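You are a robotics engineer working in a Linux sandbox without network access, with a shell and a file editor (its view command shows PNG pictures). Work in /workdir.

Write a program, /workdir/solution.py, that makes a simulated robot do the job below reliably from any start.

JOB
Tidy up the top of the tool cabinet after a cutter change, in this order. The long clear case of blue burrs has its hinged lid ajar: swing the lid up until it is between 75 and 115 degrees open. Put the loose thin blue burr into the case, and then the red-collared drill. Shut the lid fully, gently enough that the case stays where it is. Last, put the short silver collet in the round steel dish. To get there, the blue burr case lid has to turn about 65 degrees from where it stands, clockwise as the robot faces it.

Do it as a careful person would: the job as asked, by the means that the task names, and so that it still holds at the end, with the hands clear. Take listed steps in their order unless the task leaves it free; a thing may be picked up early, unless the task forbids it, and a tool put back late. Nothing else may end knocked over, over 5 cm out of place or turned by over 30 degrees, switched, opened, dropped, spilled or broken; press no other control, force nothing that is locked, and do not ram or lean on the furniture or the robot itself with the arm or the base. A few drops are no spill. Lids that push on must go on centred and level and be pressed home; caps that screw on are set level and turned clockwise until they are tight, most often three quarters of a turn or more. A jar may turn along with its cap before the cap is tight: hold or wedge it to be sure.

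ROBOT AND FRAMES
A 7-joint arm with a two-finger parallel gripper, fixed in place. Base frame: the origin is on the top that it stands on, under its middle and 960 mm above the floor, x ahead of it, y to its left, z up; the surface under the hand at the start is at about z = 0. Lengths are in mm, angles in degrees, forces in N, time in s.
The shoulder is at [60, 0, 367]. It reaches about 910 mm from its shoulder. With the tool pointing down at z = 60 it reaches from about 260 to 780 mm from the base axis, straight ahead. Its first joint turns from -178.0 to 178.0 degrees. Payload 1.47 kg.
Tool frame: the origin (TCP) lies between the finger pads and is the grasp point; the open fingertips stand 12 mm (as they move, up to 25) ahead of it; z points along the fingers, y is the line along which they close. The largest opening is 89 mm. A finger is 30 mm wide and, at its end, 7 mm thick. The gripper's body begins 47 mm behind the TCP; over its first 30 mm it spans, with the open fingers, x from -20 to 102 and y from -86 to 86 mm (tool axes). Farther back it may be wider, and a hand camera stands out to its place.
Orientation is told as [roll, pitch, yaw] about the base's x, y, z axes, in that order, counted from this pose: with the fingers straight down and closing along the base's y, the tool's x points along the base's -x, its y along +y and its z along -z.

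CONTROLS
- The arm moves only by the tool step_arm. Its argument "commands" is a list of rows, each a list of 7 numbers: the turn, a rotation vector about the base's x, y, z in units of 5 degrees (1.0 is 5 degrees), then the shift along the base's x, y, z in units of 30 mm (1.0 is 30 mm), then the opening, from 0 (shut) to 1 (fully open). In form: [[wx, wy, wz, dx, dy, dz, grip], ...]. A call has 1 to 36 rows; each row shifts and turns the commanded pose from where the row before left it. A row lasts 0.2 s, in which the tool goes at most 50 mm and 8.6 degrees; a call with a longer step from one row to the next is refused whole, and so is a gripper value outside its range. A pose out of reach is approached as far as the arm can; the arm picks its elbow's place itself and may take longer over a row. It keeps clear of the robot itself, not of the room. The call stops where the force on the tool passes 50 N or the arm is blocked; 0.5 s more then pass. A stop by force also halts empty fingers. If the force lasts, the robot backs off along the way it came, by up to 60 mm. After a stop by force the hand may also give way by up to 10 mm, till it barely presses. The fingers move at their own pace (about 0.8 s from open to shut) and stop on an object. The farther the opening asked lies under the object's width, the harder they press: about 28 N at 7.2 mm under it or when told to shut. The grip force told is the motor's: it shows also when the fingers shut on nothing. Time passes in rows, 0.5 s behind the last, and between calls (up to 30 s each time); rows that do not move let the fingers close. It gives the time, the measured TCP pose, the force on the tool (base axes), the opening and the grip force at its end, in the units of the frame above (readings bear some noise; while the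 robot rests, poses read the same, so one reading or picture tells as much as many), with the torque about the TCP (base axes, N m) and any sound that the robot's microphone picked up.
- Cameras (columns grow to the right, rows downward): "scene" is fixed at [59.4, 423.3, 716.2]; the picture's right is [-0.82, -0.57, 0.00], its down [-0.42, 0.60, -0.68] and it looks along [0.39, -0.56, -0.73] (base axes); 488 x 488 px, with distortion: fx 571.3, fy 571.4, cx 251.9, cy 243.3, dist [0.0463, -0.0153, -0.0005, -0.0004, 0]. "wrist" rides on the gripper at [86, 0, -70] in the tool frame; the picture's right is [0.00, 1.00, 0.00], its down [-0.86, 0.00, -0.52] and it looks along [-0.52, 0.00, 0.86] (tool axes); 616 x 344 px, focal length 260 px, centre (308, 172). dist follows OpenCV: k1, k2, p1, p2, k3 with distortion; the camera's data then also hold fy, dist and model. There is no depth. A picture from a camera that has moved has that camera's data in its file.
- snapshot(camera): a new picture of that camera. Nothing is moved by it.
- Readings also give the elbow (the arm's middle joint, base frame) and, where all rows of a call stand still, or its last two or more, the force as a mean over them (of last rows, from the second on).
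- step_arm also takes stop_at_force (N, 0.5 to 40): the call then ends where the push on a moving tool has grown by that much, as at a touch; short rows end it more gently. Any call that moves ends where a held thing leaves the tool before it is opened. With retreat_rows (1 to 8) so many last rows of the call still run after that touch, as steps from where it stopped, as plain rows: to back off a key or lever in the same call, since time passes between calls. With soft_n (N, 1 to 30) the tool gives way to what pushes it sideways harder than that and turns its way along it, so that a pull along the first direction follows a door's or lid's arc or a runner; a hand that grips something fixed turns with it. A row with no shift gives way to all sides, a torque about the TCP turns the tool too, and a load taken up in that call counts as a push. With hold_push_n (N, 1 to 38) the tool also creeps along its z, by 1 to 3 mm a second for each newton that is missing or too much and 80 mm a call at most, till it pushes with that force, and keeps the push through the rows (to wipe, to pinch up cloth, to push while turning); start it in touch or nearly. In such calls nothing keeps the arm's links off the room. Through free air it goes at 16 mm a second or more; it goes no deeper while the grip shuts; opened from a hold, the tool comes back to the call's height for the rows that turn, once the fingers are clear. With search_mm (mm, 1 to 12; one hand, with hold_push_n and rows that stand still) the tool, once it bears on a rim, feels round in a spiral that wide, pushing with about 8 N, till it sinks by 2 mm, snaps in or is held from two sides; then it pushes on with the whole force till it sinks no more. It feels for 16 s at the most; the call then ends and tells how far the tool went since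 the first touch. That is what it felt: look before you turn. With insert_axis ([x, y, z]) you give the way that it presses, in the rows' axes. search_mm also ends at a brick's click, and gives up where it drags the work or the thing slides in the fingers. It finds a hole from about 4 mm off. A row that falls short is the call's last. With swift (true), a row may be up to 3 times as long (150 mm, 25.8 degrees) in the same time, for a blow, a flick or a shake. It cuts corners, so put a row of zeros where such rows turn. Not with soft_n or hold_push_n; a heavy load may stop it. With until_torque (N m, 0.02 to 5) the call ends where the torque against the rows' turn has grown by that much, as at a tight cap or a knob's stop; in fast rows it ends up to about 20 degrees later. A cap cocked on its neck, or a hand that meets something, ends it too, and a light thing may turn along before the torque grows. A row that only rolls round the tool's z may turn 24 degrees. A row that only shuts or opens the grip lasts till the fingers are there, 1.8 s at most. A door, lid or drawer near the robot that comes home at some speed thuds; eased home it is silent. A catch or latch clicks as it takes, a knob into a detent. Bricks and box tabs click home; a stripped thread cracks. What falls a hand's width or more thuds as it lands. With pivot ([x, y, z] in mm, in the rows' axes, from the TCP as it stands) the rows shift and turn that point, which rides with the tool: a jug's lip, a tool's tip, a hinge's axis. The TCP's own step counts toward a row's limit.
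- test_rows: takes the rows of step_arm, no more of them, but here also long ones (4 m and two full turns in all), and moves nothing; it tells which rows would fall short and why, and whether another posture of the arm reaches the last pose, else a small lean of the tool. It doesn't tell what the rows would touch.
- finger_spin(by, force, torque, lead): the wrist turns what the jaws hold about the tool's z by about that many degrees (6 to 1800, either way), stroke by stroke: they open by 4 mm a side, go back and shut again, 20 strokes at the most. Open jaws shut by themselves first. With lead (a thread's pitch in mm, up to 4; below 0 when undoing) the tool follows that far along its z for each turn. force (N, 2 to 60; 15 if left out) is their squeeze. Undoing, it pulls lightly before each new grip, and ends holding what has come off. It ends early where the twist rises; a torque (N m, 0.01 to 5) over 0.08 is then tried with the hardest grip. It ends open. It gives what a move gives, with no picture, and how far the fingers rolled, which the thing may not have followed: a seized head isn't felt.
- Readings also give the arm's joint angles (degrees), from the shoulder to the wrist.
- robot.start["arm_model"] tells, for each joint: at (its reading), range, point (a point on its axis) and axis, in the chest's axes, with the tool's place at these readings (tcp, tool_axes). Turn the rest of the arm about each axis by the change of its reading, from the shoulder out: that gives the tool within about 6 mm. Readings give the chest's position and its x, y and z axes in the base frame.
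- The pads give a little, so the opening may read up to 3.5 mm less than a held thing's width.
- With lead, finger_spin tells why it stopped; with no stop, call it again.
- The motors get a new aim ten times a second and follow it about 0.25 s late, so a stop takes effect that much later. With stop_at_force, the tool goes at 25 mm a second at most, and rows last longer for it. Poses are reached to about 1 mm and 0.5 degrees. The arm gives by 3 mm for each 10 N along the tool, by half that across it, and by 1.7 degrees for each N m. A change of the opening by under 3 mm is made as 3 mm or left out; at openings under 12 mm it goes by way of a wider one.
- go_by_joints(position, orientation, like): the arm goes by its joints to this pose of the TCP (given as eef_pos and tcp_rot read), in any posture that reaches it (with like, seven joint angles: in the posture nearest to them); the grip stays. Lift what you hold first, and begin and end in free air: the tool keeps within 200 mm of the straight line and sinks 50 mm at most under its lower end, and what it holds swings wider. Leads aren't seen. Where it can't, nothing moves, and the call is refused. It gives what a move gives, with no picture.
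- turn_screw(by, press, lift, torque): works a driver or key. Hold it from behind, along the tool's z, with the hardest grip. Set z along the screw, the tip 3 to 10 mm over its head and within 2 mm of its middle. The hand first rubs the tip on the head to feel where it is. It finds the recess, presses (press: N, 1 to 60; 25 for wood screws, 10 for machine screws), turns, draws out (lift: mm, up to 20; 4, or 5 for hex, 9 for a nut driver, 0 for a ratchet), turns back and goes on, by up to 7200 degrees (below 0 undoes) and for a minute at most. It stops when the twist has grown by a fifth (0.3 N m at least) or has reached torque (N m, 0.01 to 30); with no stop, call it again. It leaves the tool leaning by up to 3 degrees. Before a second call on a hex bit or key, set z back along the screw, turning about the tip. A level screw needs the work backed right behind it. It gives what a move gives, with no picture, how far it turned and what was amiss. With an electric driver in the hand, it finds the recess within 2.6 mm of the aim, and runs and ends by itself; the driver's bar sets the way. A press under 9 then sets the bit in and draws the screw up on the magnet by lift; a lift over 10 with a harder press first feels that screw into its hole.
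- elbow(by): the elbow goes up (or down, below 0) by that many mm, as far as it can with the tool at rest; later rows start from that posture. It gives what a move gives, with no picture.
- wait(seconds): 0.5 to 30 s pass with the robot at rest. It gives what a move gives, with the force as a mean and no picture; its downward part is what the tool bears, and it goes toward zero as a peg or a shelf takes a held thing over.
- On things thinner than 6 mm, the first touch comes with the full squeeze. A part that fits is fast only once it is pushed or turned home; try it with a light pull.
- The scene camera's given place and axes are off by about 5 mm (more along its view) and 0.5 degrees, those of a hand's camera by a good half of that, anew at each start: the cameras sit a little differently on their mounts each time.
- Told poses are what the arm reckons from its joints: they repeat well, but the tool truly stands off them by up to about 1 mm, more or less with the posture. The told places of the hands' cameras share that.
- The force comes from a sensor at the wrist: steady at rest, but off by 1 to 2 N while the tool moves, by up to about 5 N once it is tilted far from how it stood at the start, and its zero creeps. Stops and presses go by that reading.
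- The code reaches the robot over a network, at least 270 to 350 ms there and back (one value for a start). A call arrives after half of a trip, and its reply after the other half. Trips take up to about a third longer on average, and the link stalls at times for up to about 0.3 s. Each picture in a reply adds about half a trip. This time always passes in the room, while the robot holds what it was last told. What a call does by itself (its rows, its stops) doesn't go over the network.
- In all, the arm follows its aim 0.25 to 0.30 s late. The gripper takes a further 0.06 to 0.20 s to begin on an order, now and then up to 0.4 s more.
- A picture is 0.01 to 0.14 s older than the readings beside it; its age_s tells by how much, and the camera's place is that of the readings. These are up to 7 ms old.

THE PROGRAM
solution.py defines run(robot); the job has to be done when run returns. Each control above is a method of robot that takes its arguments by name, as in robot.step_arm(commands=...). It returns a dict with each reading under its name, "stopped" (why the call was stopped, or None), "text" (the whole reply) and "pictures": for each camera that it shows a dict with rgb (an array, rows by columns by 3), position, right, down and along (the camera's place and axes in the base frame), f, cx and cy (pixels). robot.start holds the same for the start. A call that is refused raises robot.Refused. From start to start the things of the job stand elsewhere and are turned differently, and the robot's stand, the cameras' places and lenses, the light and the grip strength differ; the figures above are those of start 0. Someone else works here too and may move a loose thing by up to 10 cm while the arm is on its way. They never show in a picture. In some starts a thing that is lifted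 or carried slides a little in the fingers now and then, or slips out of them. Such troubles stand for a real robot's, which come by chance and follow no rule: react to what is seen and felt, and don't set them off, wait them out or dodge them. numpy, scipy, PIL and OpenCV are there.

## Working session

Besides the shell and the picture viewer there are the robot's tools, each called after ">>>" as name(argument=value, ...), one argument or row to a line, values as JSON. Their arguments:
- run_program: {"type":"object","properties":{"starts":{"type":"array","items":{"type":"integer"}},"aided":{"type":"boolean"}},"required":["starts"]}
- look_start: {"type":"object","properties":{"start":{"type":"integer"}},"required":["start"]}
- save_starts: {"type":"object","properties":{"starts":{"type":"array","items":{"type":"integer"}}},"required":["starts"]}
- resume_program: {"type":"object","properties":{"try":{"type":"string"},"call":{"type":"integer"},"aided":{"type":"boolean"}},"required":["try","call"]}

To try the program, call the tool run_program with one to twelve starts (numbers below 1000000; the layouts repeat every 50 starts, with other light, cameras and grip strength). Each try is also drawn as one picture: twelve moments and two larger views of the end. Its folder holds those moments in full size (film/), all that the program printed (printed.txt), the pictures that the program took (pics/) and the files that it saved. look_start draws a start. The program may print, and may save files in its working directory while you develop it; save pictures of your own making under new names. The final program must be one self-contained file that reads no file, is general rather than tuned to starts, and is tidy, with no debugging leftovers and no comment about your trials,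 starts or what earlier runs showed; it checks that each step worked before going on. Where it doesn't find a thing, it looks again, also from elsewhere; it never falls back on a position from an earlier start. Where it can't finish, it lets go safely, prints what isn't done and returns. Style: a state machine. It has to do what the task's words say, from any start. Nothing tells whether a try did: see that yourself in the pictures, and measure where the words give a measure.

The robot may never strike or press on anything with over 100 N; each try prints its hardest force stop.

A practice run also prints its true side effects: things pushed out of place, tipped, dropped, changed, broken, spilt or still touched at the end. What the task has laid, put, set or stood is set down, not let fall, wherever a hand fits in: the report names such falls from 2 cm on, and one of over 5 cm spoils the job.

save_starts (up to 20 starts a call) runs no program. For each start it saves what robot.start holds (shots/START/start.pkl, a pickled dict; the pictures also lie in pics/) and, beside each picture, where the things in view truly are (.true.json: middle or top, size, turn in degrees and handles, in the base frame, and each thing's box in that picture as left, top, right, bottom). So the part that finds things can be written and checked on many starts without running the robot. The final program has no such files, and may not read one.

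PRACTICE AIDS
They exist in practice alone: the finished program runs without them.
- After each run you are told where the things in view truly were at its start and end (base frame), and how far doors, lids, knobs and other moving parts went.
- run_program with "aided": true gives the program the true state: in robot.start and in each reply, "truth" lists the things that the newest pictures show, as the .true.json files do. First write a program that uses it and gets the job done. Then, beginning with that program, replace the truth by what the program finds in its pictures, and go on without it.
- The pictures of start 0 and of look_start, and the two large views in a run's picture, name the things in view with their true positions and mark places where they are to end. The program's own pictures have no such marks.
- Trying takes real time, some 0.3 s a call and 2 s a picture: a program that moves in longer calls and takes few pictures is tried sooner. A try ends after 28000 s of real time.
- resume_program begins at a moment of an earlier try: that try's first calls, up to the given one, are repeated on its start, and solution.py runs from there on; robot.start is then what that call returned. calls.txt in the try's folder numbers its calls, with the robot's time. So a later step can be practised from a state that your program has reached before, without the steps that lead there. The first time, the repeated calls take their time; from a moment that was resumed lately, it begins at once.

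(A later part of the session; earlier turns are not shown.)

>>> run_program(
  starts=[82,83,84,85,86,87,88,104],
)

```text
start 82: the program ran to its end; ended at 219 s after 119 calls; force stops 0; side effects: none; picture: runs/038_start82/film.png
truly, at the start (base frame, mm): blue burr case lid middle [353.0, 150.0, 28.0], turned to 29.9 degrees (shut 0.0, open 175.0); 2.1 mm blue burr middle [380.0, 270.0, 1.0], turned 180.0 degrees; blue burr case middle [360.0, 150.0, 7.0], turned -90.0 degrees; red-collared drill middle [300.0, 270.0, 3.0], turned 180.0 degrees; spare collet middle [300.0, 39.0, 5.0], turned 180.0 degrees; screw dish middle [448.0, -11.0, 11.0], turned 136.0 degrees; spare nut middle [467.0, -22.0, 4.0], turned 176.0 degrees; spare nut middle [455.0, -32.0, 4.0], turned 136.0 degrees; spare nut middle [438.0, -33.0, 4.0], turned 156.0 degrees; 1.8 mm blue burr middle [356.0, 131.0, 7.0], turned -90.0 degrees; 1.7 mm blue burr middle [356.0, 139.0, 7.0], turned -90.0 degrees; 1.6 mm blue burr middle [356.0, 146.0, 7.0], turned -90.0 degrees; 1.5 mm blue burr middle [356.0, 154.0, 7.0], turned -90.0 degrees; 1.4 mm blue burr middle [356.0, 161.0, 7.0], turned -90.0 degrees; 1.2 mm blue burr middle [356.0, 168.0, 7.0], turned -90.0 degrees; collared gold burr middle [356.0, 176.0, 7.0], turned -90.0 degrees
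truly, at the end (base frame, mm): blue burr case lid middle [357.0, 149.0, 15.0], turned to 0.0 degrees (shut 0.0, open 175.0); 2.1 mm blue burr middle [362.0, 126.0, 9.0], turned -90.0 degrees; blue burr case middle [357.0, 149.0, 7.0], turned -90.0 degrees; red-collared drill middle [362.0, 118.0, 8.0], turned 67.0 degrees; spare collet middle [450.0, -12.0, 6.0], turned 172.0 degrees; screw dish middle [448.0, -11.0, 11.0], turned 136.0 degrees; spare nut middle [467.0, -22.0, 4.0], turned 176.0 degrees; spare nut middle [455.0, -32.0, 4.0], turned 136.0 degrees; spare nut middle [438.0, -33.0, 4.0], turned 156.0 degrees; 1.8 mm blue burr middle [353.0, 131.0, 7.0], turned -90.0 degrees; 1.7 mm blue burr middle [353.0, 138.0, 7.0], turned -90.0 degrees; 1.6 mm blue burr middle [353.0, 145.0, 7.0], turned -90.0 degrees; 1.5 mm blue burr middle [353.0, 153.0, 7.0], turned -90.0 degrees; 1.4 mm blue burr middle [353.0, 160.0, 7.0], turned -90.0 degrees; 1.2 mm blue burr middle [353.0, 167.0, 7.0], turned -90.0 degrees; collared gold burr middle [353.0, 175.0, 7.0], turned -90.0 degrees
truly, parts that move: blue burr case lid turns from 0 (shut) to 175 (open) degrees: 29.9 at the start, -0 to 102.6 on the way, 0 at the end; top tool cabinet drawer slides from 0 (shut) to 375 (open) mm: 0 at the start, 0 to 0 on the way, 0 at the end; second tool cabinet drawer slides from 0 (shut) to 375 (open) mm: 0 at the start, 0 to 0 on the way, 0 at the end
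lay_in_case: stopped in row 24: the held thing left the tool; the commanded pose is now the measured one
Done.

start 83: the program ran to its end; ended at 187 s after 108 calls; force stops 0; side effects: none; picture: runs/038_start83/film.png
truly, at the start (base frame, mm): blue burr case lid middle [350.0, 108.0, 28.0], turned to 29.9 degrees (shut 0.0, open 175.0); 2.1 mm blue burr middle [380.0, 270.0, 1.0], turned 180.0 degrees; blue burr case middle [344.0, 110.0, 7.0], turned 73.0 degrees; red-collared drill middle [300.0, 270.0, 3.0], turned -180.0 degrees; spare collet middle [300.0, 39.0, 5.0], turned -180.0 degrees; screw dish middle [439.0, -42.0, 11.0], turned -174.0 degrees; spare nut middle [449.0, -63.0, 4.0], turned -154.0 degrees; spare nut middle [460.0, -50.0, 4.0], turned -174.0 degrees; spare nut middle [459.0, -35.0, 4.0], turned -134.0 degrees; 1.0 mm blue burr middle [338.0, 77.0, 7.0], turned 73.0 degrees; collared gold burr middle [340.0, 84.0, 7.0], turned 73.0 degrees; 1.2 mm blue burr middle [342.0, 91.0, 7.0], turned 73.0 degrees; 1.4 mm blue burr middle [345.0, 98.0, 7.0], turned 73.0 degrees; 1.5 mm blue burr middle [347.0, 105.0, 7.0], turned 73.0 degrees; 1.6 mm blue burr middle [349.0, 112.0, 7.0], turned 73.0 degrees; 1.7 mm blue burr middle [351.0, 119.0, 7.0], turned 73.0 degrees
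truly, at the end (base frame, mm): blue burr case lid middle [347.0, 109.0, 15.0], turned to -0.0 degrees (shut 0.0, open 175.0); 2.1 mm blue burr middle [355.0, 133.0, 7.0], turned 72.0 degrees; blue burr case middle [348.0, 108.0, 7.0], turned 72.0 degrees; red-collared drill middle [352.0, 139.0, 8.0], turned 39.0 degrees; spare collet middle [440.0, -40.0, 6.0], turned 173.0 degrees; screw dish middle [439.0, -42.0, 11.0], turned -174.0 degrees; spare nut middle [449.0, -63.0, 4.0], turned -154.0 degrees; spare nut middle [460.0, -50.0, 4.0], turned -174.0 degrees; spare nut middle [459.0, -35.0, 4.0], turned -134.0 degrees; 1.0 mm blue burr middle [341.0, 76.0, 7.0], turned 72.0 degrees; collared gold burr middle [344.0, 83.0, 7.0], turned 72.0 degrees; 1.2 mm blue burr middle [346.0, 90.0, 7.0], turned 72.0 degrees; 1.4 mm blue burr middle [348.0, 97.0, 7.0], turned 72.0 degrees; 1.5 mm blue burr middle [350.0, 104.0, 7.0], turned 72.0 degrees; 1.6 mm blue burr middle [353.0, 111.0, 7.0], turned 72.0 degrees; 1.7 mm blue burr middle [355.0, 118.0, 7.0], turned 72.0 degrees
truly, parts that move: blue burr case lid turns from 0 (shut) to 175 (open) degrees: 29.9 at the start, -0 to 102.2 on the way, -0 at the end; top tool cabinet drawer slides from 0 (shut) to 375 (open) mm: 0 at the start, 0 to 0 on the way, 0 at the end; second tool cabinet drawer slides from 0 (shut) to 375 (open) mm: 0 at the start, 0 to 0 on the way, 0 at the end
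Done.

start 84: the program ran to its end; ended at 200 s after 115 calls; force stops 0; side effects: none; picture: runs/038_start84/film.png
truly, at the start (base frame, mm): blue burr case lid middle [358.0, 196.0, 28.0], turned to 29.9 degrees (shut 0.0, open 175.0); 2.1 mm blue burr middle [380.0, 270.0, 1.0], turned 180.0 degrees; blue burr case middle [364.0, 199.0, 7.0], turned -67.0 degrees; red-collared drill middle [300.0, 270.0, 3.0], turned 180.0 degrees; spare collet middle [300.0, 39.0, 5.0], turned 180.0 degrees; screw dish middle [269.0, -59.0, 11.0], turned 69.0 degrees; 1.0 mm blue burr middle [347.0, 228.0, 7.0], turned -67.0 degrees; collared gold burr middle [350.0, 221.0, 7.0], turned -67.0 degrees; 1.2 mm blue burr middle [353.0, 214.0, 7.0], turned -67.0 degrees; 1.4 mm blue burr middle [356.0, 207.0, 7.0], turned -67.0 degrees; 1.5 mm blue burr middle [359.0, 201.0, 7.0], turned -67.0 degrees; 1.6 mm blue burr middle [362.0, 194.0, 7.0], turned -67.0 degrees; 1.7 mm blue burr middle [365.0, 187.0, 7.0], turned -67.0 degrees; 1.8 mm blue burr middle [368.0, 180.0, 7.0], turned -67.0 degrees; top tool cabinet drawer middle [180.0, 219.0, -88.0], slid to 0.0 (shut 0.0, open 375.0)
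truly, at the end (base frame, mm): blue burr case lid middle [361.0, 198.0, 15.0], turned to -0.0 degrees (shut 0.0, open 175.0); 2.1 mm blue burr middle [375.0, 176.0, 7.0], turned -67.0 degrees; blue burr case middle [361.0, 198.0, 7.0], turned -67.0 degrees; red-collared drill middle [377.0, 168.0, 8.0], turned -93.0 degrees; spare collet middle [272.0, -54.0, 6.0], turned 75.0 degrees; screw dish middle [269.0, -59.0, 11.0], turned 69.0 degrees; spare nut middle [266.0, -81.0, 4.0], turned 109.0 degrees; spare nut middle [252.0, -74.0, 4.0], turned 69.0 degrees; spare nut middle [246.0, -59.0, 4.0], turned 89.0 degrees; 1.8 mm blue burr middle [365.0, 179.0, 7.0], turned -67.0 degrees; 1.7 mm blue burr middle [362.0, 186.0, 7.0], turned -67.0 degrees; 1.6 mm blue burr middle [359.0, 193.0, 7.0], turned -67.0 degrees; 1.5 mm blue burr middle [356.0, 199.0, 7.0], turned -67.0 degrees; 1.4 mm blue burr middle [353.0, 206.0, 7.0], turned -67.0 degrees; 1.2 mm blue burr middle [350.0, 213.0, 7.0], turned -67.0 degrees; collared gold burr middle [347.0, 220.0, 7.0], turned -67.0 degrees
truly, parts that move: blue burr case lid turns from 0 (shut) to 175 (open) degrees: 29.9 at the start, -0 to 99.8 on the way, -0 at the end; top tool cabinet drawer slides from 0 (shut) to 375 (open) mm: 0 at the start, 0 to 0 on the way, 0 at the end; second tool cabinet drawer slides from 0 (shut) to 375 (open) mm: 0 at the start, 0 to 0 on the way, 0 at the end
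Done.

start 85: the program ran to its end; ended at 186 s after 109 calls; force stops 0; side effects: none; picture: runs/038_start85/film.png
truly, at the start (base frame, mm): blue burr case lid middle [417.0, 32.0, 28.0], turned to 29.9 degrees (shut 0.0, open 175.0); 2.1 mm blue burr middle [430.0, 170.0, 1.0], turned 180.0 degrees; blue burr case middle [411.0, 34.0, 7.0], turned 76.0 degrees; red-collared drill middle [350.0, 170.0, 3.0], turned 180.0 degrees; spare collet middle [350.0, -61.0, 5.0], turned 180.0 degrees; screw dish middle [251.0, -82.0, 11.0], turned -39.0 degrees; spare nut middle [259.0, -60.0, 4.0], turned -19.0 degrees; spare nut middle [232.0, -73.0, 4.0], turned 1.0 degrees; spare nut middle [242.0, -62.0, 4.0], turned -39.0 degrees; 1.0 mm blue burr middle [407.0, 1.0, 7.0], turned 76.0 degrees; collared gold burr middle [409.0, 8.0, 7.0], turned 76.0 degrees; 1.2 mm blue burr middle [410.0, 15.0, 7.0], turned 76.0 degrees; 1.4 mm blue burr middle [412.0, 22.0, 7.0], turned 76.0 degrees; 1.5 mm blue burr middle [414.0, 29.0, 7.0], turned 76.0 degrees; 1.6 mm blue burr middle [416.0, 36.0, 7.0], turned 76.0 degrees; 1.7 mm blue burr middle [418.0, 44.0, 7.0], turned 76.0 degrees
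truly, at the end (base frame, mm): blue burr case lid middle [408.0, 35.0, 15.0], turned to -0.0 degrees (shut 0.0, open 175.0); 2.1 mm blue burr middle [415.0, 60.0, 7.0], turned 77.0 degrees; blue burr case middle [409.0, 35.0, 7.0], turned 76.0 degrees; red-collared drill middle [414.0, 68.0, 8.0], turned 52.0 degrees; spare collet middle [251.0, -82.0, 6.0], turned -113.0 degrees; screw dish middle [251.0, -82.0, 11.0], turned -39.0 degrees; spare nut middle [259.0, -60.0, 4.0], turned -19.0 degrees; spare nut middle [242.0, -62.0, 4.0], turned -39.0 degrees; spare nut middle [232.0, -73.0, 4.0], turned 1.0 degrees; 1.0 mm blue burr middle [405.0, 2.0, 7.0], turned 76.0 degrees; collared gold burr middle [407.0, 9.0, 7.0], turned 76.0 degrees; 1.2 mm blue burr middle [409.0, 16.0, 7.0], turned 76.0 degrees; 1.4 mm blue burr middle [411.0, 23.0, 7.0], turned 76.0 degrees; 1.5 mm blue burr middle [412.0, 30.0, 7.0], turned 76.0 degrees; 1.6 mm blue burr middle [414.0, 37.0, 7.0], turned 76.0 degrees; 1.7 mm blue burr middle [416.0, 45.0, 7.0], turned 76.0 degrees
truly, parts that move: blue burr case lid turns from 0 (shut) to 175 (open) degrees: 29.9 at the start, -0 to 101.2 on the way, -0 at the end; top tool cabinet drawer slides from 0 (shut) to 375 (open) mm: 0 at the start, 0 to 0 on the way, 0 at the end
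Done.

start 86: the program ran to its end; ended at 254 s after 146 calls; force stops 0; side effects: none; picture: runs/038_start86/film.png
truly, at the start (base frame, mm): blue burr case lid middle [291.0, 275.0, 28.0], turned to 29.9 degrees (shut 0.0, open 175.0); 2.1 mm blue burr middle [254.0, 354.0, 1.0], turned -135.0 degrees; blue burr case middle [292.0, 268.0, 7.0], turned -175.0 degrees; red-collared drill middle [198.0, 297.0, 3.0], turned -135.0 degrees; spare collet middle [361.0, 134.0, 5.0], turned -135.0 degrees; screw dish middle [349.0, 23.0, 11.0], turned -90.0 degrees; 1.0 mm blue burr middle [325.0, 275.0, 7.0], turned -175.0 degrees; collared gold burr middle [317.0, 274.0, 7.0], turned -175.0 degrees; 1.2 mm blue burr middle [310.0, 274.0, 7.0], turned -175.0 degrees; 1.4 mm blue burr middle [303.0, 273.0, 7.0], turned -175.0 degrees; 1.5 mm blue burr middle [295.0, 272.0, 7.0], turned -175.0 degrees; 1.6 mm blue burr middle [288.0, 272.0, 7.0], turned -175.0 degrees; 1.7 mm blue burr middle [281.0, 271.0, 7.0], turned -175.0 degrees; 1.8 mm blue burr middle [273.0, 270.0, 7.0], turned -175.0 degrees; spare nut middle [359.0, 43.0, 4.0], turned -90.0 degrees; spare nut middle [344.0, 44.0, 4.0], turned -50.0 degrees
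truly, at the end (base frame, mm): blue burr case lid middle [294.0, 271.0, 15.0], turned to -0.0 degrees (shut 0.0, open 175.0); 2.1 mm blue burr middle [268.0, 265.0, 7.0], turned -175.0 degrees; blue burr case middle [294.0, 271.0, 7.0], turned -175.0 degrees; red-collared drill middle [261.0, 264.0, 8.0], turned -156.0 degrees; spare collet middle [351.0, 24.0, 6.0], turned -155.0 degrees; screw dish middle [349.0, 23.0, 11.0], turned -90.0 degrees; spare nut middle [344.0, 44.0, 4.0], turned -50.0 degrees; spare nut middle [359.0, 43.0, 4.0], turned -90.0 degrees; spare nut middle [371.0, 31.0, 4.0], turned -70.0 degrees; 1.0 mm blue burr middle [326.0, 278.0, 7.0], turned -175.0 degrees; collared gold burr middle [319.0, 277.0, 7.0], turned -175.0 degrees; 1.2 mm blue burr middle [312.0, 277.0, 7.0], turned -175.0 degrees; 1.4 mm blue burr middle [304.0, 276.0, 7.0], turned -175.0 degrees; 1.5 mm blue burr middle [297.0, 276.0, 7.0], turned -175.0 degrees; 1.6 mm blue burr middle [290.0, 275.0, 7.0], turned -175.0 degrees; 1.7 mm blue burr middle [282.0, 274.0, 7.0], turned -175.0 degrees
truly, parts that move: blue burr case lid turns from 0 (shut) to 175 (open) degrees: 29.9 at the start, -0 to 101.4 on the way, -0 at the end; top tool cabinet drawer slides from 0 (shut) to 375 (open) mm: 0 at the start, 0 to 0 on the way, 0 at the end
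make_room: stopped in row 14: the held thing left the tool; the commanded pose is now the measured one
lay_in_case: stopped in row 5: the held thing left the tool; the commanded pose is now the measured one
Done.

start 87: the program ran to its end; ended at 181 s after 103 calls; force stops 0; side effects: none; picture: runs/038_start87/film.png
truly, at the start (base frame, mm): blue burr case lid middle [351.0, 113.0, 28.0], turned to 29.9 degrees (shut 0.0, open 175.0); 2.1 mm blue burr middle [380.0, 270.0, 1.0], turned 180.0 degrees; blue burr case middle [345.0, 110.0, 7.0], turned 117.0 degrees; red-collared drill middle [300.0, 270.0, 3.0], turned 180.0 degrees; spare collet middle [300.0, 39.0, 5.0], turned 180.0 degrees; screw dish middle [463.0, -21.0, 11.0], turned 142.0 degrees; 1.8 mm blue burr middle [340.0, 128.0, 7.0], turned 117.0 degrees; 1.7 mm blue burr middle [343.0, 122.0, 7.0], turned 117.0 degrees; 1.6 mm blue burr middle [347.0, 115.0, 7.0], turned 117.0 degrees; 1.5 mm blue burr middle [350.0, 108.0, 7.0], turned 117.0 degrees; 1.4 mm blue burr middle [354.0, 102.0, 7.0], turned 117.0 degrees; 1.2 mm blue burr middle [357.0, 95.0, 7.0], turned 117.0 degrees; collared gold burr middle [360.0, 89.0, 7.0], turned 117.0 degrees; 1.0 mm blue burr middle [364.0, 82.0, 7.0], turned 117.0 degrees; top tool cabinet drawer middle [180.0, 219.0, -88.0], slid to 0.0 (shut 0.0, open 375.0); spare nut middle [456.0, -43.0, 4.0], turned 162.0 degrees
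truly, at the end (base frame, mm): blue burr case lid middle [347.0, 112.0, 15.0], turned to -0.0 degrees (shut 0.0, open 175.0); 2.1 mm blue burr middle [334.0, 134.0, 7.0], turned 117.0 degrees; blue burr case middle [347.0, 112.0, 7.0], turned 118.0 degrees; red-collared drill middle [326.0, 141.0, 9.0], turned 94.0 degrees; spare collet middle [463.0, -18.0, 6.0], turned 169.0 degrees; screw dish middle [463.0, -21.0, 11.0], turned 142.0 degrees; spare nut middle [483.0, -30.0, 4.0], turned -178.0 degrees; spare nut middle [473.0, -41.0, 4.0], turned 142.0 degrees; spare nut middle [456.0, -43.0, 4.0], turned 162.0 degrees; 1.0 mm blue burr middle [366.0, 84.0, 7.0], turned 118.0 degrees; collared gold burr middle [363.0, 91.0, 7.0], turned 118.0 degrees; 1.2 mm blue burr middle [360.0, 97.0, 7.0], turned 118.0 degrees; 1.4 mm blue burr middle [356.0, 104.0, 7.0], turned 118.0 degrees; 1.5 mm blue burr middle [353.0, 110.0, 7.0], turned 118.0 degrees; 1.6 mm blue burr middle [349.0, 117.0, 7.0], turned 118.0 degrees; 1.7 mm blue burr middle [346.0, 123.0, 7.0], turned 118.0 degrees
truly, parts that move: blue burr case lid turns from 0 (shut) to 175 (open) degrees: 29.9 at the start, -0 to 106.4 on the way, -0 at the end; top tool cabinet drawer slides from 0 (shut) to 375 (open) mm: 0 at the start, 0 to 0 on the way, 0 at the end
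Done.

start 88: the program ran to its end; ended at 190 s after 106 calls; force stops 0; side effects: none; picture: runs/038_start88/film.png
truly, at the start (base frame, mm): blue burr case lid middle [361.0, 121.0, 28.0], turned to 29.9 degrees (shut 0.0, open 175.0); 2.1 mm blue burr middle [380.0, 270.0, 1.0], turned 180.0 degrees; blue burr case middle [357.0, 127.0, 7.0], turned 31.0 degrees; red-collared drill middle [300.0, 270.0, 3.0], turned 180.0 degrees; spare collet middle [300.0, 39.0, 5.0], turned 180.0 degrees; screw dish middle [464.0, -21.0, 11.0], turned 24.0 degrees; spare nut middle [448.0, -4.0, 4.0], turned 44.0 degrees; spare nut middle [442.0, -20.0, 4.0], turned 24.0 degrees; spare nut middle [447.0, -34.0, 4.0], turned 64.0 degrees; 1.8 mm blue burr middle [375.0, 133.0, 7.0], turned 31.0 degrees; 1.7 mm blue burr middle [369.0, 129.0, 7.0], turned 31.0 degrees; 1.6 mm blue burr middle [362.0, 125.0, 7.0], turned 31.0 degrees; 1.5 mm blue burr middle [356.0, 122.0, 7.0], turned 31.0 degrees; 1.4 mm blue burr middle [350.0, 118.0, 7.0], turned 31.0 degrees; 1.2 mm blue burr middle [343.0, 114.0, 7.0], turned 31.0 degrees; collared gold burr middle [337.0, 110.0, 7.0], turned 31.0 degrees
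truly, at the end (base frame, mm): blue burr case lid middle [358.0, 124.0, 15.0], turned to -0.0 degrees (shut 0.0, open 175.0); 2.1 mm blue burr middle [381.0, 137.0, 7.0], turned 30.0 degrees; blue burr case middle [359.0, 124.0, 7.0], turned 31.0 degrees; red-collared drill middle [388.0, 140.0, 9.0], turned 36.0 degrees; spare collet middle [460.0, -18.0, 6.0], turned 174.0 degrees; screw dish middle [464.0, -21.0, 11.0], turned 24.0 degrees; spare nut middle [442.0, -20.0, 4.0], turned 24.0 degrees; spare nut middle [448.0, -4.0, 4.0], turned 44.0 degrees; spare nut middle [447.0, -34.0, 4.0], turned 64.0 degrees; 1.8 mm blue burr middle [376.0, 130.0, 7.0], turned 31.0 degrees; 1.7 mm blue burr middle [370.0, 126.0, 7.0], turned 31.0 degrees; 1.6 mm blue burr middle [364.0, 122.0, 7.0], turned 31.0 degrees; 1.5 mm blue burr middle [358.0, 118.0, 7.0], turned 31.0 degrees; 1.4 mm blue burr middle [351.0, 115.0, 7.0], turned 31.0 degrees; 1.2 mm blue burr middle [345.0, 111.0, 7.0], turned 31.0 degrees; collared gold burr middle [339.0, 107.0, 7.0], turned 31.0 degrees
truly, parts that move: blue burr case lid turns from 0 (shut) to 175 (open) degrees: 29.9 at the start, -0 to 102.2 on the way, -0 at the end; top tool cabinet drawer slides from 0 (shut) to 375 (open) mm: 0 at the start, 0 to 0 on the way, 0 at the end; second tool cabinet drawer slides from 0 (shut) to 375 (open) mm: 0 at the start, 0 to 0 on the way, 0 at the end
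Done.

start 104: the program ran to its end; ended at 173 s after 99 calls; force stops 0; side effects: none; picture: runs/038_start104/film.png
truly, at the start (base frame, mm): blue burr case lid middle [185.0, -386.0, 28.0], turned to 29.9 degrees (shut 0.0, open 175.0); 2.1 mm blue burr middle [270.0, -430.0, 1.0], turned 90.0 degrees; blue burr case middle [189.0, -381.0, 7.0], turned -40.0 degrees; red-collared drill middle [270.0, -350.0, 3.0], turned 90.0 degrees; spare collet middle [39.0, -350.0, 5.0], turned 90.0 degrees; screw dish middle [79.0, -223.0, 11.0], turned -71.0 degrees; spare nut middle [67.0, -205.0, 4.0], turned -31.0 degrees; spare nut middle [82.0, -201.0, 4.0], turned -71.0 degrees; spare nut middle [97.0, -208.0, 4.0], turned -51.0 degrees; 1.0 mm blue burr middle [161.0, -363.0, 7.0], turned -40.0 degrees; collared gold burr middle [167.0, -368.0, 7.0], turned -40.0 degrees; 1.2 mm blue burr middle [173.0, -372.0, 7.0], turned -40.0 degrees; 1.4 mm blue burr middle [178.0, -377.0, 7.0], turned -40.0 degrees; 1.5 mm blue burr middle [184.0, -382.0, 7.0], turned -40.0 degrees; 1.6 mm blue burr middle [189.0, -386.0, 7.0], turned -40.0 degrees; 1.7 mm blue burr middle [195.0, -391.0, 7.0], turned -40.0 degrees
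truly, at the end (base frame, mm): blue burr case lid middle [189.0, -383.0, 15.0], turned to -0.0 degrees (shut 0.0, open 175.0); 2.1 mm blue burr middle [210.0, -397.0, 7.0], turned -37.0 degrees; blue burr case middle [189.0, -383.0, 7.0], turned -39.0 degrees; red-collared drill middle [216.0, -402.0, 8.0], turned -62.0 degrees; spare collet middle [78.0, -224.0, 6.0], turned -176.0 degrees; screw dish middle [79.0, -223.0, 11.0], turned -71.0 degrees; spare nut middle [97.0, -208.0, 4.0], turned -51.0 degrees; spare nut middle [67.0, -205.0, 4.0], turned -31.0 degrees; spare nut middle [82.0, -201.0, 4.0], turned -71.0 degrees; 1.0 mm blue burr middle [160.0, -365.0, 7.0], turned -39.0 degrees; collared gold burr middle [166.0, -370.0, 7.0], turned -39.0 degrees; 1.2 mm blue burr middle [172.0, -375.0, 7.0], turned -39.0 degrees; 1.4 mm blue burr middle [177.0, -379.0, 7.0], turned -39.0 degrees; 1.5 mm blue burr middle [183.0, -384.0, 7.0], turned -39.0 degrees; 1.6 mm blue burr middle [189.0, -389.0, 7.0], turned -39.0 degrees; 1.7 mm blue burr middle [195.0, -393.0, 7.0], turned -39.0 degrees
truly, parts that move: blue burr case lid turns from 0 (shut) to 175 (open) degrees: 29.9 at the start, -0 to 98.9 on the way, -0 at the end; top tool cabinet drawer slides from 0 (shut) to 375 (open) mm: 0 at the start, 0 to 0 on the way, 0 at the end
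Done.
```

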